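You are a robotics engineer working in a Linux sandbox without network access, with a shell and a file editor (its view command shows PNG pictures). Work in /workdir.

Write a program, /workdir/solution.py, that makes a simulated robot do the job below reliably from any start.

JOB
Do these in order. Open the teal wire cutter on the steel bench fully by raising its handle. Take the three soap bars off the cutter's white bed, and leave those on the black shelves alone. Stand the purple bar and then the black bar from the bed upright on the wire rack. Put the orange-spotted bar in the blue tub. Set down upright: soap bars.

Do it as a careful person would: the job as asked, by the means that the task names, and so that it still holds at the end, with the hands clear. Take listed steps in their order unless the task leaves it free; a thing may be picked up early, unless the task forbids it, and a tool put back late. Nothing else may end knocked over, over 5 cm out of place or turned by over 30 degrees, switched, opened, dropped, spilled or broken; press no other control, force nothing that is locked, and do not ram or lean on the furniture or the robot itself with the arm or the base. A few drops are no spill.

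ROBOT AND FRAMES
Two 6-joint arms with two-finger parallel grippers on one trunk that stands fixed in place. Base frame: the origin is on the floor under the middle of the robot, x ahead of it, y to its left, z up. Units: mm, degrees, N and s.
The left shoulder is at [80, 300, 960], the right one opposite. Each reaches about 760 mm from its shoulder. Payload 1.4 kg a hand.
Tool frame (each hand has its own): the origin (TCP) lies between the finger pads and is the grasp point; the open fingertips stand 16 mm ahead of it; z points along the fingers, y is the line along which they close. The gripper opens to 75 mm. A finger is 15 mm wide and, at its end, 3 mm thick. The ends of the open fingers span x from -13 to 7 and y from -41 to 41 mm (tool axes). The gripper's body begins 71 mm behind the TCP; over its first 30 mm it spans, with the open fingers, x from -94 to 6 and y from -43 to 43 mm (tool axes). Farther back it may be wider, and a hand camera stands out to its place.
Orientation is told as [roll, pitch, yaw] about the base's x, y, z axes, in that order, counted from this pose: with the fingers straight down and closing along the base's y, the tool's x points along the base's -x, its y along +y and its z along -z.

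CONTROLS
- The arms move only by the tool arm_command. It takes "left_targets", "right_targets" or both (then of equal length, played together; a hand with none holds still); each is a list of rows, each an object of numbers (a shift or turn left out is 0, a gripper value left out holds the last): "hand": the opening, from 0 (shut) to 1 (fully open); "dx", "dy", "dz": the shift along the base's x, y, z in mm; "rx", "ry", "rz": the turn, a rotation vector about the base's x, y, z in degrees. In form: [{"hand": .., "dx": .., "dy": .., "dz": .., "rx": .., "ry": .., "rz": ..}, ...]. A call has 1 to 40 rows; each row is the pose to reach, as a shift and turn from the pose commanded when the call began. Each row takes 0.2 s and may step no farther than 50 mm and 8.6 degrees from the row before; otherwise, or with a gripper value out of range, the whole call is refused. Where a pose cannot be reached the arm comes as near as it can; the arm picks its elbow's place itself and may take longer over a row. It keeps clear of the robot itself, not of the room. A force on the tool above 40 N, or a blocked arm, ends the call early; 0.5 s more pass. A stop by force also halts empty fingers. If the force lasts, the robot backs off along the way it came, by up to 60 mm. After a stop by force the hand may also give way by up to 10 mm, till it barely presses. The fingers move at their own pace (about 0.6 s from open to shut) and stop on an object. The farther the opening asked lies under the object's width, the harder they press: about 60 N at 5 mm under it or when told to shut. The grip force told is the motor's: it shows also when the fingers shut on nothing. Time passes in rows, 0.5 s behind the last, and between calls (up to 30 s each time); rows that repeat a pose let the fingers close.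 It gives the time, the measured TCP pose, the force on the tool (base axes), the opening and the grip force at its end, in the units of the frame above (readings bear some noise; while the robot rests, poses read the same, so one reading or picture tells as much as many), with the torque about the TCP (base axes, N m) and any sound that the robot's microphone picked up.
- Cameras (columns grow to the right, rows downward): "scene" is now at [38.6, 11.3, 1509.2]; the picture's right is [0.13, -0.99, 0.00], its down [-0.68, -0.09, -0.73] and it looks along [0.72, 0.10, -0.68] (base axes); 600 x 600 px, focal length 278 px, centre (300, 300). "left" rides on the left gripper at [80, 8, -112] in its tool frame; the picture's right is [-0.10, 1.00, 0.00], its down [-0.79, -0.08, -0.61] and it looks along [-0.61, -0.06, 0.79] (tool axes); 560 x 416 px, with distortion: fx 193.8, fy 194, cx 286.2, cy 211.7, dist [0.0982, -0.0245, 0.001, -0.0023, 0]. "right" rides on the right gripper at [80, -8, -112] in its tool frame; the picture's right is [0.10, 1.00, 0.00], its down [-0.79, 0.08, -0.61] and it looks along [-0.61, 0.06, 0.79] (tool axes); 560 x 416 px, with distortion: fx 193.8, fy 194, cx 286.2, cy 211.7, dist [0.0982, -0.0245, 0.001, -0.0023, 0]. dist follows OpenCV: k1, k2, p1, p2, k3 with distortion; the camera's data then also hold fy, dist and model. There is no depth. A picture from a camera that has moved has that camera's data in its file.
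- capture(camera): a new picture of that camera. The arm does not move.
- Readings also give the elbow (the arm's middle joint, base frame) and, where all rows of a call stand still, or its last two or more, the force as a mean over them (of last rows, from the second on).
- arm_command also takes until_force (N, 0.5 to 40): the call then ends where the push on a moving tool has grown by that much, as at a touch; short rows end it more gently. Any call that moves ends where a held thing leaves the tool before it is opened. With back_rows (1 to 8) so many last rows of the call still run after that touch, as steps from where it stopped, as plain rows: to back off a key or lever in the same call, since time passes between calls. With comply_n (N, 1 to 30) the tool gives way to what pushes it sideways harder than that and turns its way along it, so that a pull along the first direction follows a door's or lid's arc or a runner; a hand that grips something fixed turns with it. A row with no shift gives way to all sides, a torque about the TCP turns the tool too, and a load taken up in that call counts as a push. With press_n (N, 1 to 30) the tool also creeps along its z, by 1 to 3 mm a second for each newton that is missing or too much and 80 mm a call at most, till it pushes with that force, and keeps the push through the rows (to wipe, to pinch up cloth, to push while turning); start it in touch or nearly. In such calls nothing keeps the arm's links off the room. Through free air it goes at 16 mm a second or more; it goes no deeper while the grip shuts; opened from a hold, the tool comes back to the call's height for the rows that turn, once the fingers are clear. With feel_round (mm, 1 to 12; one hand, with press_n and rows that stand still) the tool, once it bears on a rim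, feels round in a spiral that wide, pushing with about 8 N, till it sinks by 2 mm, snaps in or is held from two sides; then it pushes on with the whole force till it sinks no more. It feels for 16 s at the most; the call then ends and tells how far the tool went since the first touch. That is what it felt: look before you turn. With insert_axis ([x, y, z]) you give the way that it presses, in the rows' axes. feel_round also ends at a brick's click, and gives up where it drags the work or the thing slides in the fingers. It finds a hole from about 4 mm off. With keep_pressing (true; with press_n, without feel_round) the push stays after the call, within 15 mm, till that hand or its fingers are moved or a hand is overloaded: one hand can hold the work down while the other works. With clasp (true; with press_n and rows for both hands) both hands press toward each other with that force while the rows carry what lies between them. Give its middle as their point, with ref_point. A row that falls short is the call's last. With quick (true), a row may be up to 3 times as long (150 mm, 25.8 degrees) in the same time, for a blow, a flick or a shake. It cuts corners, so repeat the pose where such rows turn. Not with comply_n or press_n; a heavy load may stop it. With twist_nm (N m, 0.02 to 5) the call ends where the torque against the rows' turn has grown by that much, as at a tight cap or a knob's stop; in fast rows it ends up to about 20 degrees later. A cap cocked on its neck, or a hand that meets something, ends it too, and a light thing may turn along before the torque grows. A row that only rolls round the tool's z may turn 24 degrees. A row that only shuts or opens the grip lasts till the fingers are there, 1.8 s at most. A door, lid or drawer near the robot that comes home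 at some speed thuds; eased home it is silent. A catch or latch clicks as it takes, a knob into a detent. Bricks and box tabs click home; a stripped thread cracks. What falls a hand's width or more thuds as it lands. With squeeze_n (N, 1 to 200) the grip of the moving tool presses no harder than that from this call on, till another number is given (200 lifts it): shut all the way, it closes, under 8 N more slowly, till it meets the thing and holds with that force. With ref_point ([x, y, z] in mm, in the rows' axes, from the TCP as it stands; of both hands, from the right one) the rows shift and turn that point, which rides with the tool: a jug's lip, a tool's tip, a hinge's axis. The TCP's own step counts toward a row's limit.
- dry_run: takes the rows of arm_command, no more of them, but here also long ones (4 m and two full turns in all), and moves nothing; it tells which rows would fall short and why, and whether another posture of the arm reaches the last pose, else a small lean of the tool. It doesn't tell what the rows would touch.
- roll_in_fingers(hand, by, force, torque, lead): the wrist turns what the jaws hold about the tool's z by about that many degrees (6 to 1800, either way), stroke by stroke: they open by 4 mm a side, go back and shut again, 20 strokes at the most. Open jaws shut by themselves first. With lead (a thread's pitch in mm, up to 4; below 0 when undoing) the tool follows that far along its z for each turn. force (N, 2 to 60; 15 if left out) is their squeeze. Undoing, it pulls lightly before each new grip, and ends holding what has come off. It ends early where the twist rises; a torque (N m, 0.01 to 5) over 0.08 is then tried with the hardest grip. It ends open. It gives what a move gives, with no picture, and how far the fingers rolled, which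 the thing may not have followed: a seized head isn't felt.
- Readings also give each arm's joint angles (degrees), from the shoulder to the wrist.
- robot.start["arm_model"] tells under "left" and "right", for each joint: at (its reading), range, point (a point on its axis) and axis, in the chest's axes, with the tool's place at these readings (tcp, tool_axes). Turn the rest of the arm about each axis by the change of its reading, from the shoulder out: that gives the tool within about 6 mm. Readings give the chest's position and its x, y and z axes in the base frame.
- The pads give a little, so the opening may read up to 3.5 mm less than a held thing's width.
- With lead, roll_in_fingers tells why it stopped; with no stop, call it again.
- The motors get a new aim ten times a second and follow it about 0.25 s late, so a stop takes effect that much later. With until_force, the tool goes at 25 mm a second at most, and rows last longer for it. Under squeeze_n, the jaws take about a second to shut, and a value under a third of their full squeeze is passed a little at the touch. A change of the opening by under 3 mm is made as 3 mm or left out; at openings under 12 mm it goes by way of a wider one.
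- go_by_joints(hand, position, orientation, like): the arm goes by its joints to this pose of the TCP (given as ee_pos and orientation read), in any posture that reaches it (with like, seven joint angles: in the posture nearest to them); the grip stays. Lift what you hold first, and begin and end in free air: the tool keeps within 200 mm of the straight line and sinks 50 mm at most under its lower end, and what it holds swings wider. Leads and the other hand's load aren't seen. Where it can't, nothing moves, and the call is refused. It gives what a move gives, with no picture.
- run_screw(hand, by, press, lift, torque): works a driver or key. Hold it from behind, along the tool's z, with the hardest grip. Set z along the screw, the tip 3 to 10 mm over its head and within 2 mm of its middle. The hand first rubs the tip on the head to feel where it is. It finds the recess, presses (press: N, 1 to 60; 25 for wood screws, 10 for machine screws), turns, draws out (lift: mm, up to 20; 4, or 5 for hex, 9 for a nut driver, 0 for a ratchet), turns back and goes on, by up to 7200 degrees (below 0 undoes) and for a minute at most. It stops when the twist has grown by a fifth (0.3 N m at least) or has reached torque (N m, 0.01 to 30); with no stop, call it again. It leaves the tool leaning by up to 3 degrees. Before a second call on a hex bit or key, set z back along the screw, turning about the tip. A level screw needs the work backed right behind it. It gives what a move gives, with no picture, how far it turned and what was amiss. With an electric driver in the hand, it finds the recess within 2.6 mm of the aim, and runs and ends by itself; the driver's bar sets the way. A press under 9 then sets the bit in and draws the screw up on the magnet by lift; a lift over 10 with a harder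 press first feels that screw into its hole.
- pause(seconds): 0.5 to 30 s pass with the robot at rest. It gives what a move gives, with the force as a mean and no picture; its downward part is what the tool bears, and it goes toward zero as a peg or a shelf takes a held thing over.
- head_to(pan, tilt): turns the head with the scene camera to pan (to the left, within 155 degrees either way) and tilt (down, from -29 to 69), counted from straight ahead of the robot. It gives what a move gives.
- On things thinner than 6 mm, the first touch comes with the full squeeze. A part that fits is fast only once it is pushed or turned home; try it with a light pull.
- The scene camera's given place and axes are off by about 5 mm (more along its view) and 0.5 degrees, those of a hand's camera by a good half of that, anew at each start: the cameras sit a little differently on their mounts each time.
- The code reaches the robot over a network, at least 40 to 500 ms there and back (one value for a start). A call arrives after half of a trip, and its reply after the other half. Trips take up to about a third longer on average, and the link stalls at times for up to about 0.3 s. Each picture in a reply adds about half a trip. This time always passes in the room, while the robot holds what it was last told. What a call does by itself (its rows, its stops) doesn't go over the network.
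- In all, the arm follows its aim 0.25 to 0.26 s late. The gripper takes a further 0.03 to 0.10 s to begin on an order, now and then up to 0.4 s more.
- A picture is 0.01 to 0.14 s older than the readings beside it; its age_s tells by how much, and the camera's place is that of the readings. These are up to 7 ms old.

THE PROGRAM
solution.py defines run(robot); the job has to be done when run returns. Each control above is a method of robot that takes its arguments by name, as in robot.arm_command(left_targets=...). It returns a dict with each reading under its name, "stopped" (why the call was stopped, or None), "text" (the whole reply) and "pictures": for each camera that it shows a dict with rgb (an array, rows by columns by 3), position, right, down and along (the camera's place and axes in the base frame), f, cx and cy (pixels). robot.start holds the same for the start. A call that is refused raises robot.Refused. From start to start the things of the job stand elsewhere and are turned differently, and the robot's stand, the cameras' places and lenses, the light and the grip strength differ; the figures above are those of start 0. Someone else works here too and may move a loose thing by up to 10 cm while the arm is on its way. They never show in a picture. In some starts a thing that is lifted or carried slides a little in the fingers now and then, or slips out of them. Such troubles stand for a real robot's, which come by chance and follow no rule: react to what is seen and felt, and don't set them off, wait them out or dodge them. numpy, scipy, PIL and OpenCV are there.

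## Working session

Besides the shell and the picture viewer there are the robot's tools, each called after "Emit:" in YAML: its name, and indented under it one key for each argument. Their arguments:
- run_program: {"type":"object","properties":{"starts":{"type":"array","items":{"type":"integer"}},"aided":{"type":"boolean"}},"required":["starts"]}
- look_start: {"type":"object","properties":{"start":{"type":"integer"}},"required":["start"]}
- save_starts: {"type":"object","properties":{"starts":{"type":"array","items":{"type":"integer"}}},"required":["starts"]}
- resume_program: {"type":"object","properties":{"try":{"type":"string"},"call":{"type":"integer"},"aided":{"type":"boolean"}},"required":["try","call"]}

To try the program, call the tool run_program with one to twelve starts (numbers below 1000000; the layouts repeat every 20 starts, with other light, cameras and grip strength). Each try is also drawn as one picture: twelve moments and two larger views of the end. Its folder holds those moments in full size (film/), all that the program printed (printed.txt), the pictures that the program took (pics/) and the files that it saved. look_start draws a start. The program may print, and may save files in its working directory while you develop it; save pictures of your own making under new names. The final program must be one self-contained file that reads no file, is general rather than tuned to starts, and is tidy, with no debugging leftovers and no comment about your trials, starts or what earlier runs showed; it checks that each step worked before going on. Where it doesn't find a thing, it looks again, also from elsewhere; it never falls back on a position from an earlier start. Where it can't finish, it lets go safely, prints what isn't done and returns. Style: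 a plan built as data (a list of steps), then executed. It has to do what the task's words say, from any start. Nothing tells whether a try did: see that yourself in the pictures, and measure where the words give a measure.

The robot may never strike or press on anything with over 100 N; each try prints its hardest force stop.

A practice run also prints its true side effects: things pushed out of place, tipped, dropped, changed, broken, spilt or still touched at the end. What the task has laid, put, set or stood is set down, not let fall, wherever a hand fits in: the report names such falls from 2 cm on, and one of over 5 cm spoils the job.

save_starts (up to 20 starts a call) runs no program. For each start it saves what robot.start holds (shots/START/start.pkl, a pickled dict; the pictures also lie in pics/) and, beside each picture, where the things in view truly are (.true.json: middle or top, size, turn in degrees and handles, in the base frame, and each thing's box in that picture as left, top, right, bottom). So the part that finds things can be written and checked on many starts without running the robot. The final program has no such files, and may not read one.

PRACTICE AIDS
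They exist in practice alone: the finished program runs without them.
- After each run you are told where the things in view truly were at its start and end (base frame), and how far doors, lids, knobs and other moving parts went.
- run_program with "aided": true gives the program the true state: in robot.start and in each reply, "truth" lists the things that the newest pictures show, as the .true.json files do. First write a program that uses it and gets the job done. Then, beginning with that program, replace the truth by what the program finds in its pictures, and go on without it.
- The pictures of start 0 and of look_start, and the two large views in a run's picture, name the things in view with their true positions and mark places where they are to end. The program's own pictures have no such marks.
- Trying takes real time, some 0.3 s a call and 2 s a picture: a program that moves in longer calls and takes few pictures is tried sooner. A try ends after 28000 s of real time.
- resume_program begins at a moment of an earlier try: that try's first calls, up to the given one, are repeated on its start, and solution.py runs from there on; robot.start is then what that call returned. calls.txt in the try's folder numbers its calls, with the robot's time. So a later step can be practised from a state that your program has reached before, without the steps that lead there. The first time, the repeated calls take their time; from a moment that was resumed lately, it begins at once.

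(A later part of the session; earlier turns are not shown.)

```bash
cd /workdir; cat src/b_wfind.py
```

```text
# ---------------------------------------------------------------- finding the loose things

FACE = grid((-0.75, -0.25, 0.25, 0.75), (-0.75, -0.25, 0.25, 0.75))
FACES = np.array([np.insert(FACE, axis, 1, axis=1) for axis in range(3)])
STANCE_CHANCES = {"upright": 1.0, "flat": 0.92, "on edge": 0.88}
WORK_DEPTH = 100.0   # how far behind the hinge things are looked for
Sighting = namedtuple("Sighting", "pose worth")


def face_points(poses, half, eye):
    """Points on the three faces of a box that are turned to an eye, given in the box's own axes."""
    return apply(poses, (FACES * half * np.sign(eye)[:, None, None]).reshape(len(poses), -1, 3))


def face_areas(half, eye):
    """The area that each of those points stands for, as seen from the eye."""
    return np.repeat(np.maximum(np.abs(eye) - half, 0) / norm(eye)[:, None] * 4 * np.prod(half) / half / len(FACE), len(FACE), 1)


def covering(view, colour, depths, half, poses):
    """For a box in each pose: how much of the colour it covers, less other pixels, in square mm seen face on."""
    eye = apply(np.linalg.inv(poses), origin(view.pose))
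    points, areas = face_points(poses, half, eye), face_areas(half, eye)
    pixels = view.project(points)
    in_view = (sample(depths, pixels) > norm(points - origin(view.pose)) - 3) * sample(view.free, pixels)
    return (areas * in_view * (sample(colour, pixels) - 0.35)).sum(1)


def blobs(view, colour, size, height, count):
    """Where on a level the most of a colour lies, for some patches about this many pixels wide."""
    smooth = blur(colour * view.free, size / 2)
    rows, columns = np.nonzero(smooth == cv2.dilate(smooth, np.ones((2 * round(size) + 1,) * 2)))
    best = np.argsort(-smooth[rows, columns])[:count]
    return view.on_plane(np.stack([columns[best], rows[best]], -1).astype(float), height)[:, :2]


def scale_at(view, point):
    return view.f / norm(point - origin(view.pose))


def level(view, height):
    """For each pixel, the point at this height that it shows."""
    return view.on_plane(np.dstack(np.indices(view.free.shape)[::-1]), height)


def on_bench(view, bench, height):
    """The pixels that show the front part of the bench at this height."""
    x, y, _ = np.moveaxis(apply(np.linalg.inv(bench.cutter), level(view, height)), -1, 0)
    return (x > BENCH_FRONT) & (x < WORK_DEPTH + 50) & (np.abs(y) < 750)


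def find_tub(view, bench):
    blue, scale = view.tub_blue(), scale_at(view, origin(bench.cutter))
    half, lift = np.array([TUB_HALF - 4, TUB_HALF - 4, TUB_RIM / 2]), frame(UP * TUB_RIM / 2)
    cutter = cutter_boxes(bench.cutter, bench.angle)
    depths = view.depths([b for b in cutter if b.kind in LOOKS])
    x, y = blobs(view, blue * on_bench(view, bench, BENCH_TOP + 40), 100 * scale, BENCH_TOP + 40, 1)[0]
    seeds = grid(x + span(48, 8), y + span(48, 8), range(0, 90, 10))
    rough, worth = climb(lambda drawn, _: covering(view, blue, depths, half, standing(drawn) @ lift), None, (8, 8, 8), 5, 600, seeds)
    if worth < 3000:
        return None
    fit = align(view, lambda values: (view.pose, tub_boxes(standing(values)) + cutter), ("tub",), rough, (8, 8, 6), 8)
    return fit and Sighting(standing(fit.values), fit.quality)


def find_rack(view, bench):
    scale = scale_at(view, origin(bench.cutter))
    others = [apply(b.pose, CORNERS * b.half) for b in bench.things() if b.kind != "rack"]
    clear = on_bench(view, bench, BENCH_TOP + RACK_TOP) & ~view.mask(others, 2) & (view.free > 0)
    ridges = ramp(np.abs(view.light - view.smooth()), 0.015, 0.08) * cv2.erode(view.neutral(), np.ones((3, 3)))
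    lengthwise, wires = np.linspace(-1, 1, 25), np.linspace(-1, 1, RACK_WIRES)
    between = np.linspace(-7, 7, RACK_WIRES + 1) / 6
    patterns = [np.vstack([grid(lengthwise, wires), grid((-1, 1), np.linspace(-1, 1, 13))]),
                np.vstack([grid(lengthwise, between), grid((-1.08, 1.08), np.linspace(-1, 1, 13))]),
                np.vstack([grid(lengthwise, (-1.3, 1.3)), grid((-1.14, 1.14), np.linspace(-1, 1, 13))])]
    patterns = [np.insert(pattern * RACK_HALF, 2, RACK_TOP - 1.5, axis=1) for pattern in patterns]

    def score(drawn, fineness):
        sigma = 8 * scale * (1 - fineness) + 0.3
        marks = blur(np.dstack([ridges * clear, clear]), sigma)
        on, off, outside = (sample(marks, view.project(apply(standing(drawn), p))) for p in patterns)
        return (on[..., 0].mean(1) + 0.1 * (1 - on[..., 1]).mean(1)
                - 0.5 * fineness * off[..., 0].mean(1) - 0.7 * outside[..., 0].mean(1))

    seeds = np.vstack([grid(x + span(90, 15), y + span(90, 15), range(0, 180, 12))
                       for x, y in blobs(view, ridges * clear, 70 * scale, BENCH_TOP + RACK_TOP, 4)])
    values, worth = climb(score, None, (15, 15, 8), 9, 1200, seeds)
    return Sighting(standing(values), worth)


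class BarMatcher:
    """Rates poses of one bar in a picture, from 0 to 1: by the steps at its edges and the colour of its faces."""

    MIDDLES = CORNERS[EDGES].mean(1)
    POINTS = np.linspace(*np.swapaxes(np.minimum(CORNERS[EDGES] * BAR_HALF, BAR_HALF - BAR_WAVES * UP), 0, 1), 9, axis=1)[:, 1::2]

    def __init__(self, view, colour, others, near):
        self.view, self.scale = view, scale_at(view, near)
        self.soap = view.soap(colour, self.scale)
        self.depths = np.where(view.free > 0, view.depths([b for b in others if b.kind in LOOKS]), 0)
        self.tones = np.dstack([view.light / 0.25, view.red / 0.05, view.blue / 0.05])
        self.blurred = {}

    def shown(self, points):
        pixels = self.view.project(points)
        return pixels, sample(self.depths, pixels.round()) > norm(points - origin(self.view.pose)) - 3

    def __call__(self, poses, fineness):
        reach = max(7 * self.scale, 1.1) ** (1 - fineness) * 1.1 ** fineness
        if reach not in self.blurred:
            self.blurred[reach] = blur(self.tones, 0.5 * reach)
        eye = apply(np.linalg.inv(poses), origin(self.view.pose))
        facing = (self.MIDDLES * eye[:, None] - BAR_HALF) / norm(eye)[:, None, None]
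        less, more = np.moveaxis(np.sort(facing - 9 * (self.MIDDLES == 0), -1)[..., 1:], -1, 0)
        pixels, shown = self.shown(apply(poses, self.POINTS.reshape(-1, 3)).reshape(-1, *self.POINTS.shape))
        along = pixels[:, :, -1] - pixels[:, :, 0]
        across = (reach * along[..., ::-1] * (1, -1) / (norm(along)[..., None] + 1e-6))[:, :, None]
        steps = (sample(self.blurred[reach], pixels + across) - sample(self.blurred[reach], pixels - across)) * shown[..., None]
        steps = norm(steps.sum(2)) / np.maximum(shown.sum(2), 1)
        lengths = norm(along) * shown.mean(2) * np.where(less > 0, 0.7 * ramp(less, 0.03, 0.2), more > 0)
        edges = (lengths * steps / (steps + 0.7)).sum(1) / (lengths.sum(1) + 40 * self.scale)
        pixels, shown = self.shown(face_points(poses, BAR_HALF, eye))
        areas = face_areas(BAR_HALF, eye) * shown
        return edges * np.sqrt(ramp((areas * sample(self.soap, pixels)).sum(1) / (areas.sum(1) + 100), 0.05, 0.6))

    def trace(self, bar, doubt):
        """The best sighting close to a pose, given the doubt in its x, y, z and yaw."""
        def score(drawn, fineness):
            return self(moved(bar, drawn), fineness) - 0.006 * ((drawn / doubt) ** 2).sum(1)

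        values, worth = climb(score, np.zeros(4), doubt, 8, 600)
        return Sighting(moved(bar, values), worth)

    def search(self, bench, centre, reach):
        """The best sighting of the bar at rest within reach of a point."""
        height = BENCH_TOP + 50
        within = (norm((level(self.view, height) - centre)[..., :2]) < reach + 40) & on_bench(self.view, bench, height)
        seeds = np.vstack([grid(x + span(48, 8), y + span(40, 8), range(0, 180, 20))
                           for x, y in blobs(self.view, self.soap * within, 35 * self.scale, height, 3)])
        found = []
        for stance, chance in STANCE_CHANCES.items():
            def resting(values):
                return bar_pose(*values.T[:2], bench.support(values)[1], values.T[2], stance)

            def score(drawn, fineness):
                poses = resting(drawn)
                behind = apply(np.linalg.inv(bench.cutter), origin(poses))[:, 0] > WORK_DEPTH
                return self(poses, fineness) * ~behind - 0.03 * (norm(drawn[:, :2] - centre[:2]) / reach) ** 2

            values, worth = climb(score, None, (8, 8, 15), 7, 900, seeds)
            found.append(Sighting(resting(values), chance * worth))
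        return max(found, key=lambda sighting: sighting.worth)


def moved(pose, values):
    """A pose shifted along the base axes and turned about the upright, by the four numbers of each row."""
    return frame(origin(pose) + values[..., :3]) @ about("z", values[..., 3]) @ frame(axes=pose[:3, :3])


def trace_held_bar(view, tool, colour, held):
    """The pose in the tool at which the outline of the bar between the fingers fits best."""
    def slid(values):
        return frame(origin(held) + values[..., :3]) @ turn(values[..., 3:]) @ frame(axes=held[:3, :3])

    fit = align(view, lambda values: (view.told, [Box(tool @ slid(values), BAR_HALF, colour)]), (colour,), np.zeros(6), (7, 2, 7, 0.6, 5, 0.6), 35, stiffness=0.005)
    return fit and Sighting(slid(fit.values), fit.quality)
```

```bash
cd /workdir; cat src/c_arm.py
```

```text
# ---------------------------------------------------------------- the arms

FULL_OPENING = 75.0
OUT_OF_REACH = "out of reach"
FINGER_BALLS = np.array([(-3, 2, 13, 5), (-12, 2, 6, 6), (-2, 3, 0, 6), (-20, 3, -4, 8), (-4, 6, -14, 9),
                         (-30, 5, -18, 10), (-8, 10, -30, 13), (-42, 8, -36, 14), (-10, 13, -55, 15),
                         (-44, 13, -57, 15)], float)
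HAND_BALLS = np.array([(x, y, -86, 17) for x in (-79, -44, -9) for y in (-28, 0, 28)]
                      + [(-44, 0, -115, 33), (-44, 0, -145, 33), (-75, 0, -166, 38),
                         (80, 0, -112, 19), (45, 0, -115, 8), (15, 0, -118, 8)], float)
JOINT_FRICTION = np.array([0.2, 0.68, 0.62, 0.58, 0.38, 0.3])   # how far each joint trails its command
JOINT_GIVE = np.array([1.1, 1.1, 6.0]) / 1000                   # how far a bar bends them, per mm of lever
STRAIGHTEST_ELBOW = 5.0
FOLDED = (-15, 92, 80, 0, 0)
BAR_BALLS = grid(np.linspace(-1, 1, 4), (-1, 1), np.linspace(-1, 1, 5)) * (BAR_HALF - 2)


class Arm:
    """Kinematics and bulk of one arm. A posture is (yaw, shoulder, elbow, pitch, swing, spin) in degrees."""

    def __init__(self, model, chest):
        point, axis = np.array(model["point"]) + chest, np.array(model["axis"])
        tool = frame(np.array(model["tcp"]) + chest, np.array(model["tool_axes"]).T)
        fingers = tool[:3, 2]
        wrist = point[6] + fingers * ((point[5] - point[6]) @ fingers)
        self.base = np.array([point[0, 0], point[0, 1], point[1, 2]])
        self.side = np.sign(self.base[1])
        self.lead = norm(point[1] - self.base)
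        self.upper, self.fore = norm(point[3] - point[1]), norm(point[4] - point[3])
        self.link = norm(wrist - point[4])
        self.wrist = apply(np.linalg.inv(tool), wrist)
        real = [0, 1, 3, 4, 5, 6]
        sign = np.sign([axis[0, 2], 1, 1, 1, axis[5] @ tool[:3, 0], axis[6] @ fingers])
        travel = (np.array(model["range"]) - np.array(model["at"])[:, None])[real]
        ends = self.solve(tool)[0][:, None] + sign[:, None] * travel
        self.limits = ends.min(1), ends.max(1)
        self.offsets = np.zeros(6)   # what the joints truly stand at, beyond their readings

    @property
    def low(self):
        return self.limits[0] + self.offsets

    @property
    def high(self):
        return self.limits[1] + self.offsets

    def solve(self, tool):
        """The posture for a tool pose, and the length of arm to spare."""
        wrist = apply(tool, self.wrist) - self.base
        yaw = np.arctan2(wrist[..., 1], wrist[..., 0])
        out = np.stack([np.cos(yaw), np.sin(yaw), 0 * yaw], -1)
        x, z = tool[..., :3, 0], tool[..., :3, 2]
        pitch = (np.arctan2((z * out).sum(-1), z[..., 2]) + 1) % (2 * np.pi) - 1
        link = out * np.sin(pitch)[..., None] + UP * np.cos(pitch)[..., None]
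        far = norm(wrist[..., :2]) - self.lead - self.link * np.sin(pitch)
        high = wrist[..., 2] - self.link * np.cos(pitch)
        length = np.hypot(far, high)
        elbow = np.arccos(np.clip((length ** 2 - self.upper ** 2 - self.fore ** 2) / (2 * self.upper * self.fore), -1, 1))
        shoulder = np.arctan2(far, high) - np.arctan2(self.fore * np.sin(elbow), self.upper + self.fore * np.cos(elbow))
        pin = np.cross(np.cross(UP, out), link)
        swing = np.arctan2((np.cross(link, z) * pin).sum(-1), (link * z).sum(-1))
        spin = np.arctan2((np.cross(pin, x) * z).sum(-1), (pin * x).sum(-1))
        posture = np.stack([yaw, shoulder, elbow, pitch - shoulder - elbow, swing, spin], -1)
        return np.degrees(posture), self.upper + self.fore - length

    def margin(self, tool):
        """How far a pose is from being out of reach, in degrees of a joint or mm of length."""
        posture, spare = self.solve(tool)
        joints = np.minimum(posture - self.low, self.high - posture)
        return np.minimum(np.minimum(joints.min(-1), spare), 70 - np.abs(posture[..., 4]))

    def joints(self, posture):
        """Shoulder, elbow, wrist pitch joint and wrist centre."""
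        q = np.radians(posture)
        out = np.stack([np.cos(q[..., 0]), np.sin(q[..., 0]), 0 * q[..., 0]], -1)
        points = [self.base + self.lead * out]
        for length, lean in zip((self.upper, self.fore, self.link), np.moveaxis(np.cumsum(q[..., 1:4], -1), -1, 0)):
            points.append(points[-1] + length * (out * np.sin(lean)[..., None] + UP * np.cos(lean)[..., None]))
        return points

    def forward(self, posture):
        q = np.moveaxis(np.asarray(posture, float), -1, 0)
        axes = about("z", q[0]) @ about("y", q[1] + q[2] + q[3]) @ about("x", q[4]) @ about("z", q[5])
        return frame(self.joints(posture)[3]) @ axes @ frame(-self.wrist)

    def bent(self, tool, offsets):
        """Where a tool pose goes when these angles are added to the joints."""
        posture = self.solve(tool)[0]
        return self.forward(posture + offsets) @ np.linalg.inv(self.forward(posture)) @ tool

    def balls(self, tool, opening):
        """Centres and radii of balls that fill the arm and its hand."""
        finger = FINGER_BALLS + (0, opening / 2, 0, 0)
        hand = np.vstack([finger, finger * (1, -1, 1, 1), HAND_BALLS])
        shoulder, elbow, pitch, wrist = self.joints(self.solve(tool)[0])
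        links = [(wrist, 36), ((wrist + pitch) / 2, 40)]
        links += [(pitch + (elbow - pitch) * t, 42) for t in np.linspace(0, 1, 7)]
        links += [(elbow + (shoulder - elbow) * t, 50) for t in np.linspace(0, 1, 6)]
        centres = np.concatenate([apply(tool, hand[:, :3]), np.stack([c for c, _ in links], -2)], -2)
        return centres, np.r_[hand[:, 3], [r for _, r in links]]

    def clearance(self, tool, boxes, opening=FULL_OPENING, held=None):
        """The least gap between the arm, with a bar held at this pose in the tool, and the boxes."""
        centres, radii = self.balls(tool, opening)
        least = (gap([b for b in boxes if b.kind != "brink"], centres) - radii).min(-1)
        if held is not None:
            least = np.minimum(least, gap(boxes, apply(tool @ held, BAR_BALLS)).min(-1) - 2)
        return least

    def rest(self):
        """Folded and turned outward, out of the scene camera's way."""
        return self.forward(np.array([self.side * 80.0, *FOLDED]))

    def fold(self, tool):
        """Tool poses that draw the hand in before they turn the arm to its rest."""
        posture = self.solve(tool)[0]
        return self.sweep(np.array([posture, [posture[0], *FOLDED], self.solve(self.rest())[0]]))

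    def sweep(self, postures):
        """Tool poses along straight lines in joint space."""
        legs = [np.linspace(a, b, 2 + int(np.abs(b - a).max() / 2))[1:] for a, b in zip(postures, postures[1:])]
        return self.forward(np.concatenate([postures[:1]] + legs))

    def route(self, start, goal, boxes, opening=FULL_OPENING, held=None):
        """Tool poses from start to goal that keep clear of the boxes, or None."""
        ends = np.array([start, goal])
        a, b = np.clip(self.solve(ends)[0], self.low + 1, self.high - 1)
        at_ends = self.clearance(ends, boxes, opening, held)
        random = np.random.default_rng(0)
        spread = random.normal(size=(500, 6)) * (12, 22, 22, 22, 12, 8) * random.uniform(0.2, 1.3, (500, 1))
        vias = np.clip(a + (b - a) * random.uniform(0, 1, (500, 1)) + spread, self.low + 4, self.high - 4)
        vias = vias[self.margin(self.forward(vias)) > 3]
        vias = vias[np.argsort(norm(vias - a) + norm(vias - b))]
        room = self.clearance(self.forward(vias), boxes, opening, held)
        folded = [[end[0], *FOLDED] for end in (a, b)]
        for wanted in (28, 14, 5):
            free = vias[room > wanted]
            lines = [[a, b]] + [[a, via, b] for via in free[:15]]
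            if held is None:
                lines += [[a, folded[0], b], [a, folded[1], b], [a, *folded, b]]
            lines += [[a, via, b] for via in free[15::8]]
            lines += [[a, one, two, b] for one, two in zip(free[np.argsort(norm(free - a))][:15],
                                                           free[np.argsort(norm(free - b))][:15])]
            for line in lines:
                way = self.sweep(np.array(line))
                from_ends = norm(origin(way)[:, None] - origin(ends))
                needed = np.minimum(wanted, (at_ends - 3 + 0.15 * from_ends).min(1))
                if (self.clearance(way, boxes, opening, held) >= needed).all():
                    return np.concatenate([way[:-1], goal[None]])
        return None


def straight(*poses):
    """Tool poses along straight lines through the given ones."""
    way = [poses[0][None]]
    for a, b in zip(poses, poses[1:]):
        vector = turn_between(a, b)
        t = np.linspace(0, 1, 2 + int(max(norm(origin(b) - origin(a)) / 8, norm(vector) / 3)))[1:, None]
        way.append(frame(origin(a) + t * (origin(b) - origin(a))) @ turn(t * vector) @ frame(axes=a[:3, :3]))
    return np.concatenate(way)


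class Body:
    """The robot and its latest readings. A hand's aim is where it should be; what is sent leads that a little."""

    def __init__(self, robot):
        self.robot, self.reading = robot, robot.start
        chest = np.array(robot.start["chest position"], float)
        self.arms = {hand: Arm(robot.start["arm_model"][hand], chest) for hand in HANDS}
        self.drag = {hand: np.zeros(6) for hand in HANDS}
        self.loaded = dict.fromkeys(HANDS, False)
        self.aim = {hand: self.pose(hand) for hand in HANDS}
        self.sent = dict(self.aim)

    def read_pose(self, hand):
        axes = Rotation.from_euler("xyz", self.reading[hand + "_orientation"], degrees=True).as_matrix()
        return frame(self.reading[hand + "_ee_pos"], axes) @ FINGERS_DOWN

    def pose(self, hand):
        return self.arms[hand].bent(self.read_pose(hand), self.arms[hand].offsets)

    def calibrate(self, hand, offsets):
        """Take the joints to stand at these offsets from their readings."""
        before = self.pose(hand)
        self.arms[hand].offsets = offsets
        self.aim[hand] = self.pose(hand) @ np.linalg.inv(before) @ self.aim[hand]

    def lag(self, hand):
        return origin(self.pose(hand)) - origin(self.aim[hand])

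    def opening(self, hand):
        return self.reading[hand + "_grip_width"]

    def lead(self, hand, poses):
        """What to command for the hand to follow these poses, given the joints' friction and a bar's weight."""
        arm = self.arms[hand]
        tools = np.concatenate([self.aim[hand][None], poses])
        postures = arm.solve(tools)[0]
        for n, step in enumerate(np.diff(postures, axis=0), 1):
            self.drag[hand] = np.clip(self.drag[hand] + np.clip(step / 0.3, -1, 1), -1, 1)
            postures[n] += JOINT_FRICTION * self.drag[hand]
        if self.loaded[hand]:
            levers = np.stack([norm((origin(tools) - joint)[:, :2]) for joint in arm.joints(postures)[:3]], -1)
            postures[:, 1:4] -= JOINT_GIVE * levers
        postures = np.clip(postures[1:], arm.low + 1, arm.high - 1) - arm.offsets
        postures[:, 2] = np.maximum(postures[:, 2], STRAIGHTEST_ELBOW)
        return arm.forward(postures)

    def send(self, hand, poses, opening=None, **options):
        """Play poses as rows of one call. Returns why it was cut short, or None."""
        commands, sent = self.lead(hand, poses), self.sent[hand]
        steps = np.hstack([origin(commands) - origin(sent), turn_between(sent, commands)])
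        strides = np.diff(steps, axis=0, prepend=0)
        splits = np.ceil(np.maximum(norm(strides[:, :3]) / 49, norm(strides[:, 3:]) / 8.4) + 1e-6).astype(int)
        steps = np.cumsum(np.repeat(strides / splits[:, None], splits, axis=0), axis=0)
        rows = [dict(zip(("dx", "dy", "dz", "rx", "ry", "rz"), step.tolist())) for step in steps]
        if opening is not None:
            rows = [dict(row, hand=float(opening / FULL_OPENING)) for row in rows]
        self.reading = self.robot.arm_command(**{hand + "_targets": rows}, **options)
        short = any(key.startswith(hand + " hand out of reach") for key in self.reading)
        cut = self.reading["stopped"] or (OUT_OF_REACH if short else None)
        self.aim[hand], self.sent[hand] = (self.pose(hand), self.read_pose(hand)) if cut else (poses[-1], commands[-1])
        return cut

    def follow(self, hand, way, pace, **options):
        """Go along a way at up to pace mm a row, easing in and out."""
        way = np.concatenate([self.aim[hand][None], way[1:]])
        turns = turn_between(way[:-1], way[1:])
        effort = np.maximum(norm(np.diff(origin(way), axis=0)) / pace, norm(turns) / min(7, 0.3 * pace))
        marks = np.r_[0, np.cumsum(effort + 1e-6)]
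        count = math.ceil(marks[-1] + 1.5)
        ramp = np.minimum(np.minimum(np.arange(count) + 1, count - np.arange(count)) / 2, 1)
        at = np.interp(np.cumsum(ramp) / ramp.sum() * marks[-1], marks, np.arange(len(way)))
        leg = np.minimum(at.astype(int), len(way) - 2)
        t = (at - leg)[:, None]
        poses = (frame(origin(way[leg]) * (1 - t) + origin(way[leg + 1]) * t) @ turn(t * turns[leg])
                 @ frame(axes=way[leg, :3, :3]))
        for part in np.array_split(poses, math.ceil(count / 30)):
            cut = self.send(hand, part, **options)
            if cut:
                return cut
        return None

    def line(self, hand, *poses, pace=12, **options):
        return self.follow(hand, straight(self.aim[hand], *poses), pace, **options)

    def grip(self, hand, opening, **options):
        self.reading = self.robot.arm_command(**{hand + "_targets": [{"hand": float(opening / FULL_OPENING)}] * 2}, **options)

    def trim(self, hand, share=0.7):
        """In free air: take a share of the gap between aim and reading as a lasting offset."""
        lag, twist = share * self.lag(hand), turn(share * turn_between(self.aim[hand], self.pose(hand)))
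        for poses in (self.aim, self.sent):
            poses[hand] = frame(origin(poses[hand]) + lag) @ twist @ frame(axes=poses[hand][:3, :3])
```

```bash
cd /workdir; cat src/d_plan.py
```

```text
# ---------------------------------------------------------------- what is known of the bench

class Site:
    """Where a bar rests: how high it is lifted from there and how it is then drawn clear."""

    def __init__(self, name, lift, shun=(0, 0, 0), draw=(0, 0, 0), stand_off=80):
        self.name, self.stand_off = name, stand_off
        self.lift = UP * lift + shun
        self.clear = UP * lift + draw

    def exit(self, tool):
        return [tool, shifted(tool, self.lift), shifted(tool, self.clear)]

    def entry(self, tool, share=1.0):
        return tool @ frame((0, 0, -share * self.stand_off))


SITES = {"rack": Site("rack", 48), "bench": Site("bench", 48), "tub": Site("tub", 105, stand_off=100)}


class Bench:
    """The poses of the things, as last seen."""

    def __init__(self):
        self.cutter = self.angle = self.rack = self.tub = self.crumbs = None
        self.bars = {}

    def fixtures(self):
        boxes = cutter_boxes(self.cutter, self.angle)
        boxes += [] if self.tub is None else tub_boxes(self.tub)
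        return boxes + ([] if self.rack is None else [rack_box(self.rack)])

    def things(self, without=None):
        return self.fixtures() + [Box(bar, BAR_HALF, colour) for colour, bar in self.bars.items() if colour != without]

    def extent(self):
        """The lowest and highest corner of the work area, in the cutter's frame."""
        poses, halves = stack([b for b in self.things() if b.kind != "arch"])
        corners = apply(np.linalg.inv(self.cutter) @ poses, CORNERS * halves[:, None]).reshape(-1, 3)
        return corners.min(0), corners.max(0)

    def obstacles(self, without=None):
        """The things, the bench, and the space beside and behind the work area, where other things stand."""
        low, high = self.extent()
        return self.things(without) + [
            box(self.cutter, (BENCH_FRONT, -1500, -40), (900, 1500, 0), "bench"),
            box(self.cutter, (BENCH_FRONT - 400, -1500, -40), (BENCH_FRONT - 35, 1500, 600), "brink"),
            box(self.cutter, (BENCH_FRONT + 40, low[1] - 130, 0), (900, -1500, 250), "clutter"),
            box(self.cutter, (BENCH_FRONT + 40, high[1] + 130, 0), (900, 1500, 250), "clutter"),
            box(self.cutter, (high[0] + 40, -1500, 0), (900, 1500, 140), "clutter")]

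    def support(self, points):
        """The name and the height of what lies under each point."""
        names = np.full(points.shape[:-1], "bench")
        heights = np.zeros(points.shape[:-1])
        tops = [("bed", self.cutter @ frame((-74.5, 0, 0)), (55.5, 181), BED_TOP),
                ("rack", self.rack, RACK_HALF, RACK_TOP), ("tub", self.tub, TUB_HALF, TUB_FLOOR)]
        for name, pose, half, height in tops:
            if pose is not None:
                over = (np.abs(apply(np.linalg.inv(pose), points)[..., :2]) < half).all(-1)
                names, heights = np.where(over, name, names), np.where(over, height, heights)
        return names, heights + BENCH_TOP

    def site(self, bar):
        name = str(self.support(origin(bar))[0])
        if name != "bed":
            return SITES[name]
        ahead = self.cutter[:3, 0]
        front, back = np.percentile(apply(np.linalg.inv(self.cutter) @ bar, CORNERS * BAR_HALF)[:, 0], (0, 100))
        return Site("bed", 52, ahead * np.clip(-124 - front, -22, 3), ahead * (-153 - back))

    def with_bar(self, colour, bar):
        other = copy.copy(self)
        other.bars = dict(self.bars, **{colour: bar})
        return other

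    def spots(self, place, colour):
        """Upright poses for a bar on the rack or in the tub, and a price for each."""
        others = [b for b in self.things(colour) if b.kind not in ("rack", "floor")]
        if place == "rack":
            along, skew, yaw = grid(span(80, 20), (-55, -45, -30, -15, 0, 15, 30, 45, 55), (90, 270)).T
            spots = self.rack @ bar_pose(along, 0, RACK_TOP, yaw + skew)
            room = gap(others, apply(spots, BAR_BALLS)).min(1)
            prices = (np.abs(skew) / 32) ** 3 + np.maximum(np.abs(along) - 60, 0) / 10 + np.maximum(60 - room, 0) ** 2 / 150
            return spots[room > 16], prices[room > 16]
        x, y, yaw = grid(span(30, 10), span(30, 10), np.arange(0, 360, 15)).T
        spots = self.tub @ bar_pose(x, y, TUB_FLOOR, yaw)
        room = gap(others, apply(spots, BAR_BALLS)).min(1)
        prices = np.maximum(28 - room, 0) / 4
        for crumb in self.crumbs:
            beyond = np.abs(apply(np.linalg.inv(spots), apply(self.tub, crumb))[:, :2]) - BAR_HALF[:2]
            prices += np.clip(1 - norm(np.maximum(beyond, 0)) / 22, 0, 1) ** 2 * 25
        best = np.argsort(np.where(room > 16, prices, np.inf))[:min(160, np.sum(room > 16))]
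        return spots[best], prices[best]

    def rests(self, colour):
        """Poses on the open bench where a bar can be put down to take it anew, and a price for each."""
        low, high = self.extent()
        x, y, yaw = grid(np.arange(BENCH_FRONT + 55, -60, 45), np.arange(low[1], high[1], 60), np.arange(0, 360, 30)).T
        rests = self.cutter @ bar_pose(x, y, 0, yaw)
        room = gap(self.things(colour), apply(rests, BAR_BALLS)).min(1)
        return rests[room > 25], (np.maximum(BENCH_FRONT + 110 - x, 0) / 25)[room > 25]


# ---------------------------------------------------------------- planning grasps and set-downs

def grasp_set():
    """Tool poses in a bar's frame, the bar's size between the fingers, and a price for each."""
    grasps = []
    for yaw, tilt in itertools.product((0, 90, 180, 270), range(-175, 181, 5)):
        tool = tool_pose((0, 0, 0), yaw, tilt)
        from_top = np.sign(round(-tool[2, 2], 3))
        if yaw % 180 == 0:
            for height in (12, 20) if tilt > 55 else (12,):
                at = UP * height * from_top - 3 * tool[:3, 2]
                grasps.append((shifted(tool, at), 2 * BAR_HALF[1], abs(tilt - 55) / 25 + (height - 12) / 10))
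        elif tilt % 10 == 0:
            at = UP * 8 * from_top - np.array([0, 9 * np.sign(round(tool[1, 2], 3)), 0])
            grasps.append((shifted(tool, at), 2 * BAR_HALF[0], 8.0))
    return [np.array(column) for column in zip(*grasps)]


GRASPS, GRASP_WIDTHS, GRASP_PRICES = grasp_set()
RELEASES = np.minimum(GRASP_WIDTHS + 24, FULL_OPENING)
REGRASP_PRICE = 14
Move = namedtuple("Move", "price hand grasp site spot")


def visit_prices(arm, site, bars, boxes, picking, chosen=True):
    """What it costs to pick or to place each bar pose with each grasp; inf where it cannot be done."""
    tools = bars[:, None] @ GRASPS[None]
    price = np.full(tools.shape[:2], np.inf)
    spots, grasps = np.nonzero((tools[..., 2, 2] < -0.25) & chosen)
    tools = tools[spots, grasps]
    stations = site.exit(tools) + [site.entry(tools), site.entry(tools, 0.5)]
    margin = np.min([arm.margin(station) for station in stations], 0)
    openings = np.full(len(tools), FULL_OPENING) if picking else RELEASES[grasps]
    room = np.where(margin > 3, 99.0, 0)
    for station, opening in itertools.product(stations, np.unique(openings)):
        keep = (room > 0.5) & (openings == opening)
        room[keep] = np.minimum(room[keep], arm.clearance(station[keep], boxes, opening))
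    keep = room > 0.5
    price[spots[keep], grasps[keep]] = (np.maximum(0, 1 - margin[keep] / 20) ** 2 * 6
                                        + np.maximum(0, 1 - room[keep] / 25) ** 2 * 10)
    return price


def cheapest(hand, site, spots, total, count=6):
    order = np.argsort(total, axis=None)[:count]
    return [Move(total[s, g], hand, g, site, spots[s])
            for s, g in zip(*np.unravel_index(order, total.shape)) if np.isfinite(total[s, g])]


def picking_prices(arms, bench, colour):
    bar, boxes = bench.bars[colour], bench.obstacles(colour)
    return {hand: visit_prices(arm, bench.site(bar), bar[None], boxes, True)[0] + GRASP_PRICES for hand, arm in arms.items()}


def placing_prices(arms, bench, colour, place):
    spots, prices = bench.spots(place, colour)
    boxes = bench.obstacles(colour)
    return spots, {hand: visit_prices(arm, SITES[place], spots, boxes, False) + prices[:, None] for hand, arm in arms.items()}


def leave_room(arms, bench, colour, place, follower, spots, there):
    """Keep a few spots that lie apart, each dearer by what the following bar would then cost."""
    extra, tried = np.full(len(spots), np.inf), []
    for hand in arms:
        least = (there[hand] + GRASP_PRICES).min(1)
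        for n in np.argsort(least)[:np.isfinite(least).sum()]:
            if all(hand != other or norm(origin(spots[n]) - origin(spots[k])) > 10 for other, k in tried):
                tried.append((hand, n))
    for n in {n for _, n in tried}:
        later = bench.with_bar(colour, spots[n])
        here, after = picking_prices(arms, later, follower), placing_prices(arms, later, follower, place)[1]
        extra[n] = min((after[hand] + np.minimum(here[hand], GRASP_PRICES + REGRASP_PRICE)).min(initial=60) for hand in arms)
    return {hand: there[hand] + (extra - extra.min(initial=60))[:, None] for hand in arms}


def plan_moves(arms, bench, colour, place, follower=None):
    """Ways to move a bar next, the best first: to its place, or to a rest from where another grasp gets it on."""
    boxes, goal = bench.obstacles(colour), SITES[place]
    here = picking_prices(arms, bench, colour)
    spots, there = placing_prices(arms, bench, colour, place)
    if follower:
        there = leave_room(arms, bench, colour, place, follower, spots, there)
    moves = [move for hand in arms for move in cheapest(hand, goal, spots, there[hand] + here[hand])]
    if len(spots) and min((move.price for move in moves), default=np.inf) > REGRASP_PRICE:
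        rests, rest_prices = bench.rests(colour)
        at_rest = {hand: visit_prices(arm, SITES["bench"], rests, boxes, True) for hand, arm in arms.items()}
        onward = {hand: there[hand].min(0) for hand in arms}
        for _ in range(2):
            from_rest = np.min([(at_rest[hand] + GRASP_PRICES + onward[hand]).min(1) for hand in arms], 0)
            via = {hand: at_rest[hand] + (from_rest + rest_prices + REGRASP_PRICE)[:, None] for hand in arms}
            onward = {hand: np.minimum(onward[hand], via[hand].min(0)) for hand in arms}
        moves += [move for hand in arms for move in cheapest(hand, SITES["bench"], rests, via[hand] + here[hand])]
    return sorted(moves, key=lambda move: move.price)


HandleGrip = namedtuple("HandleGrip", "hand side yaw tilt spin depth end")


def handle_pose(cutter, grip, angle, back=0):
    """The tool pose that holds the handle with the cutter open by this angle, or stands back from there."""
    at = apply(hinge(cutter, angle), HANDLE + np.multiply.outer(grip.side, (0, 1, 0))[..., None, :])[..., 0, :]
    return tool_pose(at, heading(cutter) + grip.yaw, grip.tilt, grip.spin) @ frame(np.multiply.outer(grip.depth - back, UP))


def plan_handle(arms, bench, depths, opening, spare):
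    """The grip on the handle that lets a hand take it farthest, with its lower finger clear of the pegs."""
    def around(angle):
        return [b for b in cutter_boxes(bench.cutter, angle) if b.kind != "handle"]

    options = grid(span(120, 20), span(30, 10), range(65, 101, 5), (90, -90), depths)
    ends = np.arange(min(round(bench.angle) + 3, 84), 84.5)
    best = []
    for hand, arm in arms.items():
        grips = HandleGrip(hand, *options.T, None)
        start, stand_off = (handle_pose(bench.cutter, grips, bench.angle, back) for back in (0, 70))
        margin = np.minimum(arm.margin(start), arm.margin(stand_off))
        within = [np.minimum(*(arm.margin(handle_pose(bench.cutter, grips, end, back)) for back in (0, 60))) for end in ends]
        reach = np.cumprod(np.array(within) > spare, 0).sum(0)
        room = arm.clearance(start, around(bench.angle), opening)
        over_pegs = np.zeros(len(options))
        for n in np.unique(reach[reach > 0]):
            last = handle_pose(bench.cutter, grips, ends[n - 1])[reach == n]
            over_pegs[reach == n] = arm.clearance(last, around(ends[n - 1]), min(opening, HANDLE_RELEASE))
        score = (2 * reach + np.minimum(margin, 20) / 4 + np.minimum(room, 15) / 2 + np.minimum(over_pegs, 6)
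                 - np.abs(grips.yaw) / 8 - np.abs(grips.side) / 80 + grips.depth / 3)
        score[(margin < 3) | (room < 4) | (reach == 0)] = -np.inf
        n = score.argmax()
        best.append((score[n], HandleGrip(hand, *options[n], ends[reach[n] - 1])))
    score, grip = max(best, key=lambda option: option[0])
    if not np.isfinite(score):
        raise Trouble("the handle is out of reach")
    return grip


def hand_camera(hand):
    """The pose of a hand's camera in its tool frame; its x is the picture's right and its z the line of sight."""
    side = 1 if hand == "left" else -1
    right, down = np.array([-0.098 * side, 0.9952, 0]), np.array([-0.7864, -0.0775 * side, -0.6124])
    return frame((80, 8 * side, -112), np.array([right, down, np.cross(right, down)]).T)


def vantage(arms, bench, points, distance=230):
    """Hands and tool poses from which a hand's camera has the points in plain view, the best first."""
    random = np.random.default_rng(1)
    boxes, found = bench.obstacles(), []
    for hand, arm in arms.items():
        count = 20000
        around = points.mean(0) + random.uniform((-200, -150, 70), (120, 150, 320), (count, 3))
        tools = tool_pose(around, *random.uniform((-70, -10, -100), (70, 80, 100), (count, 3)).T)
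        seen = apply(np.linalg.inv(tools @ hand_camera(hand)), points)
        slopes = seen[..., :2] / np.maximum(seen[..., 2:], 1)
        framed = ((np.abs(slopes[..., 0]) < 1.1) & (slopes[..., 1] > -0.9) & (slopes[..., 1] < -0.12)).all(1)
        tools = tools[framed & (arm.margin(tools) > 10)]
        tools = tools[arm.clearance(tools, boxes) > 35][:250]
        for tool in tools:
            eye = origin(tool @ hand_camera(hand))
            lengths = norm(points - eye)
            hidden = cast(bench.things(), eye, (points - eye) / lengths[:, None])[1] < lengths - 5
            steepness = (eye[2] - points[:, 2].mean()) / lengths.mean()
            found.append((3 * hidden.mean() + abs(lengths.mean() / distance - 1) - steepness, hand, tool))
    return [(hand, tool) for _, hand, tool in sorted(found, key=lambda option: option[0])]
```

```bash
cd /workdir; cat src/f_job.py; cat dev/eyes_truth.py; cat dev/data.py
```

```text
# ---------------------------------------------------------------- the job

ATTEMPTS = 7


class Job:
    """The moves that the steps of the plan are made of."""

    def __init__(self, robot):
        self.body, self.bench = Body(robot), Bench()
        self.eyes = Eyes(robot, self.body, self.bench)
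        self.doubted = {}

    def begin(self):
        for hand, arm in self.body.arms.items():
            start = self.body.aim[hand]
            if origin(start)[2] < 1000:
                self.body.line(hand, shifted(start, (-25, 0, 130)), pace=30)
            self.body.follow(hand, arm.fold(self.body.aim[hand]), 38)
        self.eyes.survey()

    def route(self, hand, goal, carried=None, held=None, start=None):
        start = self.body.aim[hand] if start is None else start
        opening = FULL_OPENING if held is None else max(self.body.opening(hand), 30)
        return self.body.arms[hand].route(start, goal, self.bench.obstacles(carried), opening, held)

    def travel(self, hand, goal, carried=None, held=None):
        way = self.route(hand, goal, carried, held)
        if way is None:
            raise Trouble(f"no free way for the {hand} hand")
        self.checked(self.body.follow(hand, way, 38 if held is None else 28))
        self.body.trim(hand)

    @staticmethod
    def checked(cut):
        if cut and cut != OUT_OF_REACH:
            raise Trouble(cut)

    def park(self, hand):
        """Back the hand away from whatever it is near, and fold the arm."""
        body, arm = self.body, self.body.arms[hand]
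        for _ in range(4):
            if norm(origin(body.aim[hand]) - origin(arm.rest())) < 60:
                break
            here = body.aim[hand]
            exits = [here, here @ frame((0, 0, -60)), shifted(here, 60 * UP), shifted(here, 60 * UP) @ frame((0, 0, -60))]
            room = [arm.clearance(pose, self.bench.obstacles(), body.opening(hand)) if arm.margin(pose) > 0 else -99
                    for pose in exits]
            way = self.route(hand, arm.rest()) if room[0] > 8 else None
            if way is None:
                body.line(hand, exits[1 + np.argmax(room[1:])])
                way = self.route(hand, arm.rest())
            if way is not None:
                body.follow(hand, way, 38)
        body.trim(hand)
        if body.opening(hand) < FULL_OPENING - 2:
            body.grip(hand, FULL_OPENING)

    def stand_back_and_look(self):
        for hand in HANDS:
            self.park(hand)
        self.eyes.survey()

    # ---- the cutter

    def cutter_is_open(self):
        return self.bench.angle > (81 if self.eyes.nudges < 2 else 74)

    def open_cutter(self):
        """Swing the handle up in a pinch; where the arm is too short for all of that, push it on with the fingertips."""
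        body, bench = self.body, self.bench
        pinch = bench.angle < 65
        opening = HANDLE_OPENING if pinch else 11
        grip = plan_handle(body.arms, bench, (3, -4) if pinch else (-24,), opening, 6 if pinch else 1.5)
        hand, angle = grip.hand, bench.angle
        body.grip(hand, opening)
        for back in (70, 35) if pinch else (50, 20):
            self.travel(hand, handle_pose(bench.cutter, grip, angle, back))
            self.eyes.hand_view(hand)
        if pinch:
            self.checked(body.line(hand, handle_pose(bench.cutter, grip, angle)))
            self.eyes.dev(hand, "hat")
            body.grip(hand, 0)
            self.eyes.dev(hand, "hpinch")
        if not pinch or 12 < body.opening(hand) < 26:
            body.line(hand, *(handle_pose(bench.cutter, grip, a) for a in np.linspace(angle, grip.end, 8)), pace=10)
            angle = bench.angle = grip.end
            self.eyes.dev(hand, 'hend')
        self.eyes.nudges += not pinch
        if pinch:
            body.grip(hand, HANDLE_RELEASE)
        body.line(hand, shifted(handle_pose(bench.cutter, grip, angle, 60), 6 * UP), pace=16)
        self.eyes.dev(hand, 'after')

    # ---- the bars

    def bar_is_placed(self, colour, place):
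        bar = self.bench.bars.get(colour)
        return bar is not None and is_upright(bar) and self.bench.site(bar).name == place

    def move_bar(self, colour, place, follower=None):
        """One pick and set-down: to the bar's place if an arm can, else to a rest on the bench."""
        bench = self.bench
        if colour not in bench.bars or getattr(bench, place) is None:
            return self.search(colour, place)
        if place == "tub" and bench.crumbs is None:
            self.look_into_tub()
        site = bench.site(bench.bars[colour])
        for move in plan_moves(self.body.arms, bench, colour, place, follower):
            tool, held = bench.bars[colour] @ GRASPS[move.grasp], np.linalg.inv(GRASPS[move.grasp])
            over_spot = move.site.exit(move.spot @ GRASPS[move.grasp])[-1]
            if (self.route(move.hand, site.entry(tool)) is not None
                    and self.route(move.hand, over_spot, colour, held, site.exit(tool)[-1]) is not None):
                break
        else:
            raise Trouble(f"no way to move the {colour} bar")
        print(f"{colour} bar: from the {site.name} to the {move.site.name} with the {move.hand} hand")
        self.pick(colour, move)
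        self.place(colour, move)

    def pick(self, colour, move):
        body, bench, hand, grasp = self.body, self.bench, move.hand, GRASPS[move.grasp]
        site = bench.site(bench.bars[colour])
        self.travel(hand, site.entry(bench.bars[colour] @ grasp))
        for share in (0.45, 0):
            self.sight_bar(hand, colour)
            self.checked(body.line(hand, site.entry(bench.bars[colour] @ grasp, share), pace=14))
        tool, site = bench.bars[colour] @ grasp, bench.site(bench.bars[colour])
        self.eyes.dev(hand, "at")
        body.grip(hand, 0)
        if abs(body.opening(hand) - GRASP_WIDTHS[move.grasp]) > 5:
            body.grip(hand, FULL_OPENING)
            body.line(hand, site.entry(tool))
            raise Trouble(f"the fingers did not close on the {colour} bar")
        self.eyes.carried = colour
        body.loaded[hand] = True
        for pose in site.exit(tool)[1:]:
            cut = body.line(hand, pose, pace=12)
            self.check_hold(colour, move, cut)
            self.eyes.dev(hand, "lift")
            body.trim(hand)

    def sight_bar(self, hand, colour):
        """Correct the hand's and the bar's pose by the hand's own camera."""
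        bar = self.bench.bars[colour]
        seen = self.eyes.bar_ahead(hand, colour)
        if seen is not None and norm(origin(seen) - origin(bar)) < 18:
            self.bench.bars[colour] = seen
        elif colour not in self.doubted or norm(self.doubted[colour] - origin(bar)) > 8:
            self.doubted[colour] = origin(bar)
            raise Trouble(f"the {colour} bar is not where it was seen")

    def check_hold(self, colour, move, cut):
        if self.body.opening(move.hand) < GRASP_WIDTHS[move.grasp] - 8 or "left the tool" in (cut or ""):
            self.eyes.dev(move.hand, "lost")
            self.eyes.carried = None
            self.body.loaded[move.hand] = False
            del self.bench.bars[colour]
            raise Trouble(f"the {colour} bar slipped from the fingers")

    def place(self, colour, move):
        body, bench, hand, site = self.body, self.bench, move.hand, move.site
        spot, held = move.spot, np.linalg.inv(GRASPS[move.grasp])
        for _ in range(3):
            way = self.route(hand, site.exit(spot @ np.linalg.inv(held))[-1], colour, held)
            self.check_hold(colour, move, body.follow(hand, way, 28))
            body.trim(hand)
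            held = self.eyes.bar_in_hand(hand, colour, held)
            if site.name == "bench":
                break
            before = getattr(bench, site.name)
            self.eyes.recheck(site.name)
            spot = getattr(bench, site.name) @ np.linalg.inv(before) @ spot
            if norm(origin(getattr(bench, site.name)) - origin(before)) < 12:
                break
        tool = spot @ np.linalg.inv(held)
        self.check_hold(colour, move, body.line(hand, site.exit(tool)[-1], shifted(tool, 12 * UP), pace=14))
        self.eyes.dev(hand, "near")
        self.check_hold(colour, move, body.line(hand, shifted(tool, -2 * UP), pace=5))
        body.loaded[hand] = False
        for depth in (7, 20):
            self.check_hold(colour, move, body.line(hand, shifted(tool, -depth * UP), pace=5))
            self.eyes.dev(hand, "down")
            if body.lag(hand)[2] > 0:
                break
        body.grip(hand, RELEASES[move.grasp])
        self.eyes.carried = None
        bench.bars[colour] = spot
        body.line(hand, site.entry(tool), pace=16)
        self.eyes.dev(hand, "after")

    def look_into_tub(self):
        floor = apply(self.bench.tub, grid((-50, 50), (-50, 50), (TUB_FLOOR,)))
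        hand, pose = vantage(self.body.arms, self.bench, floor)[0]
        self.travel(hand, pose)
        self.eyes.inspect_tub(hand)
        self.park(hand)

    def search(self, colour, place):
        raise Trouble(f"the {colour} bar or the {place} is not in sight")


Step = namedtuple("Step", "words is_done attempt")
PLAN = [
    Step("open the cutter", Job.cutter_is_open, Job.open_cutter),
    Step("stand the purple bar on the rack",
         partial(Job.bar_is_placed, colour="purple", place="rack"),
         partial(Job.move_bar, colour="purple", place="rack", follower="black")),
    Step("stand the black bar on the rack",
         partial(Job.bar_is_placed, colour="black", place="rack"),
         partial(Job.move_bar, colour="black", place="rack")),
    Step("stand the orange-spotted bar in the tub",
         partial(Job.bar_is_placed, colour="orange", place="tub"),
         partial(Job.move_bar, colour="orange", place="tub")),
]


def execute(job, plan):
    """Attempt the first step that does not hold, look again, and so on. Returns the steps left undone."""
    attempts = Counter()
    while True:
        undone = [step for step in plan if not step.is_done(job)]
        if not undone or attempts[undone[0].words] == ATTEMPTS:
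            return undone
        step = undone[0]
        attempts[step.words] += 1
        try:
            step.attempt(job)
        except Trouble as trouble:
            print(f"{step.words}: {trouble}")
        job.stand_back_and_look()


def run(robot):
    job = Job(robot)
    try:
        job.begin()
        for step in execute(job, PLAN):
            print("not done:", step.words)
    finally:
        job.eyes.finish()

import pickle
NAMES = {"purple": "lavender soap bar", "black": "charcoal soap bar", "orange": "orange-spotted soap bar"}
class Eyes:
    nudges = 0; carried = None
    def __init__(s, robot, body, bench):
        s.robot, s.body, s.bench = robot, body, bench; s.T = {}; s.log = []; s.note(robot.start); s.out = []
    def note(s, r):
        for t in r['truth']:
            if 'centre' not in t and 'top' in t: t = dict(t, centre=[*t['top'][:2], 901.0])
            if 'centre' in t: s.T[t['name'] + (str(t['size']) + str(t['centre'][2] > 893) + str(t['yaw']) if 'crumb' in t['name'] else '')] = t
    def cap(s, cam, tag):
        old = dict(s.T); r = s.robot.capture(camera=cam); s.note(r)
        for k, v in s.T.items():
            if k in old and 'peg' not in k and 'crumb' not in k and 'handle' not in k and k != NAMES.get(s.carried) and norm(np.array(v['centre']) - old[k]['centre']) > 9 and not (tag == 'after' and 'bar' in k):
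                print('   MOVED', k, old[k]['centre'], v['centre'], v.get('yaw'), v.get('tilt'), tag, len(s.log))
        s.log.append(dict(cam=cam, tag=tag, pic=r['pictures'][cam], T=dict(s.T), seen=[t['name'] for t in r['truth']], reading={k: v for k, v in s.body.reading.items() if k not in ('pictures', 'truth', 'text')}, carry=s.carried, offsets={h: s.body.arms[h].offsets for h in HANDS}, aim={h: s.body.aim[h] for h in HANDS}, bars=dict(s.bench.bars)))
    def bar(s, n):
        t = s.T[NAMES[n]]; c = t['centre']
        if t['tilt'] > 10: print('   FALLEN', t); return None
        return bar_pose(c[0], c[1], t['foot_top_z'][0], t['yaw'] + 90)
    def flat(s, n):
        t = s.T[n]; return frame((*t['centre'][:2], BENCH_TOP)) @ about('z', t['yaw'])
    def survey(s):
        s.cap('scene', 'parked'); b = s.bench; h = s.T['soap cutter handle']
        b.cutter = frame((*h['pivot'][:2], BENCH_TOP)); 
        if b.angle is not None and abs(b.angle - h['now']) > 0.5: print('angle', h['now'])
        b.angle = h['now']; b.rack = s.flat('wire drying rack'); b.tub = s.flat('scrap tub')
        for n in NAMES:
            p = s.bar(n)
            if p is None: b.bars.pop(n, None)
            else:
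                if n in b.bars and norm(origin(p) - origin(b.bars[n])) > 2.5: print('   off', n, (origin(p) - origin(b.bars[n])).round(), s.T[NAMES[n]]['tilt'])
                b.bars[n] = p
    def hand_view(s, hand):
        s.cap(hand, 'handle'); s.calib(hand)
    def calib(s, hand):
        v = View(s.log[-1]['pic']); tool = s.body.read_pose(hand); v.hide_gripper(tool, s.body.opening(hand))
        fit = find_hand(v, s.body.arms[hand], tool, s.bench.things(), CUTTER_KINDS + ('purple', 'black', 'orange'))
        if fit and fit.length > 500 and fit.quality > 0.3: s.body.calibrate(hand, fit.values)
        else: print('   weak', fit)
    def bar_ahead(s, hand, colour):
        s.cap(hand, 'pre'); s.calib(hand); p = s.bar(colour); old = s.bench.bars[colour]
        if p is not None and p[:3, 0] @ old[:3, 0] < 0: p = p @ about('z', 180)
        return p
    def bar_in_hand(s, hand, colour, held):
        s.dev(hand, 'preplace'); return held
    def recheck(s, place):
        s.cap('scene', 'preplace'); new = s.flat('wire drying rack' if place == 'rack' else 'scrap tub'); setattr(s.bench, place, new)
    def inspect_tub(s, hand):
        s.cap(hand, 'tub'); s.bench.crumbs = [apply(np.linalg.inv(s.bench.tub), t['centre']) for k, t in s.T.items() if 'crumb' in k and t['centre'][2] > 893]; print(np.round(s.bench.crumbs).tolist())
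    def dev(s, hand, tag):
        s.cap(hand, tag)
        if tag == 'lost': s.cap('scene', tag)
        if s.carried:
            t = s.T[NAMES[s.carried]]; rel = (np.array(t['centre']) - origin(s.body.pose(hand)))
            loc = rel @ s.body.pose(hand)[:3, :3]
            s.out.append(f"{tag[:2]} {loc[0]:.0f},{loc[1]:.0f},{loc[2]:.0f} t{t['tilt']} f{t['foot_top_z'][0]-890:.0f} l{s.body.lag(hand)[2]:.0f}")
        elif tag[0] == 'h': s.out.append(f"{tag} {s.body.lag(hand).round()} w{s.body.opening(hand)} a{s.T['soap cutter handle']['now']}")
        if tag in ('after', 'lost'): print('   ', ' | '.join(s.out)); s.out = []
    def finish(s): pickle.dump(s.log, open('log.pkl', 'wb'))
import sys,glob,pickle,time; sys.path.insert(0,'/workdir/dev')
from lib import *
from PIL import Image
np.set_printoptions(linewidth=200,suppress=True,precision=1)
NAMES = {"purple": "lavender soap bar", "black": "charcoal soap bar", "orange": "orange-spotted soap bar"}
def entries(pat='*'):
    for f in sorted(glob.glob(f'/workdir/runs/{pat}/log.pkl')):
        for n,e in enumerate(pickle.load(open(f,'rb'))):
            e['id']=f.split('/')[-2]+':%d'%n
            if e['carry'] in NAMES.values(): e['carry']=[k for k in NAMES if NAMES[k]==e['carry']][0]
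            yield e
def read_pose(e,h):
    rd=e['reading']; return frame(rd[h+'_ee_pos'],Rotation.from_euler('xyz',rd[h+'_orientation'],degrees=True).as_matrix())@FINGERS_DOWN
def true_bench(e):
    T=e['T']; b=Bench(); h=T['soap cutter handle']; b.cutter=frame((*h['pivot'][:2],890)); b.angle=h['now']
    fl=lambda t: frame((*(t['centre'] if 'centre' in t else t['top'])[:2],890))@about('z',t['yaw'])
    if 'wire drying rack' in T: b.rack=fl(T['wire drying rack'])
    if 'scrap tub' in T: b.tub=fl(T['scrap tub'])
    for c,n in NAMES.items():
        if n in T and c!=e['carry'] and T[n]['tilt']<12: b.bars[c]=bar_pose(*T[n]['centre'][:2],T[n]['foot_top_z'][0],T[n]['yaw']+90)
    return b
def overlay(v,boxes,k=1.5,crop=None,col=(255,0,0),im=None):
    if im is None: im=cv2.resize(np.clip(v.rgb,0,255).astype(np.uint8),None,fx=k,fy=k,interpolation=cv2.INTER_CUBIC)
    eye=origin(v.pose); boxes=[b for b in boxes if b.kind not in('wires','pegs','arch')]
    for b in boxes:
        c=apply(b.pose,CORNERS*b.half)
        P=np.concatenate([np.linspace(c[i],c[j],max(2,int(norm(c[i]-c[j])/4))) for i,j in EDGES]); D=P-eye; L=norm(D)
        ok=(cast(boxes,eye,D/L[:,None])[1]>L-1)&(D@v.pose[:3,2]>20)
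        for u in v.project(P[ok]):
            if np.abs(u).max()<2000: cv2.circle(im,tuple(((u+.5)*k-.5).round().astype(int).tolist()),0,col)
    return im
def fin(im,txt=''):
    if im.shape[0]!=im.shape[1] and abs(im.shape[1]/im.shape[0]-560/416)<.01: im=np.ascontiguousarray(im[::-1,::-1])
    im=np.ascontiguousarray(im); cv2.putText(im,txt,(3,13),0,0.45,(255,255,0)); return im
def tile(ims,cols,out='/workdir/pics/m.png'):
    h=max(i.shape[0] for i in ims); w=max(i.shape[1] for i in ims)
    W=np.zeros((h*((len(ims)+cols-1)//cols),w*cols,3),np.uint8)
    for k,i in enumerate(ims):
        if i.ndim==2: i=np.dstack([i]*3)
        W[k//cols*h:k//cols*h+i.shape[0],k%cols*w:k%cols*w+i.shape[1]]=i
    Image.fromarray(W).save(out)
def shot(s,cam='scene'): return pickle.load(open(f'/workdir/shots/{s}/start.pkl','rb'))['pictures'][cam]
```

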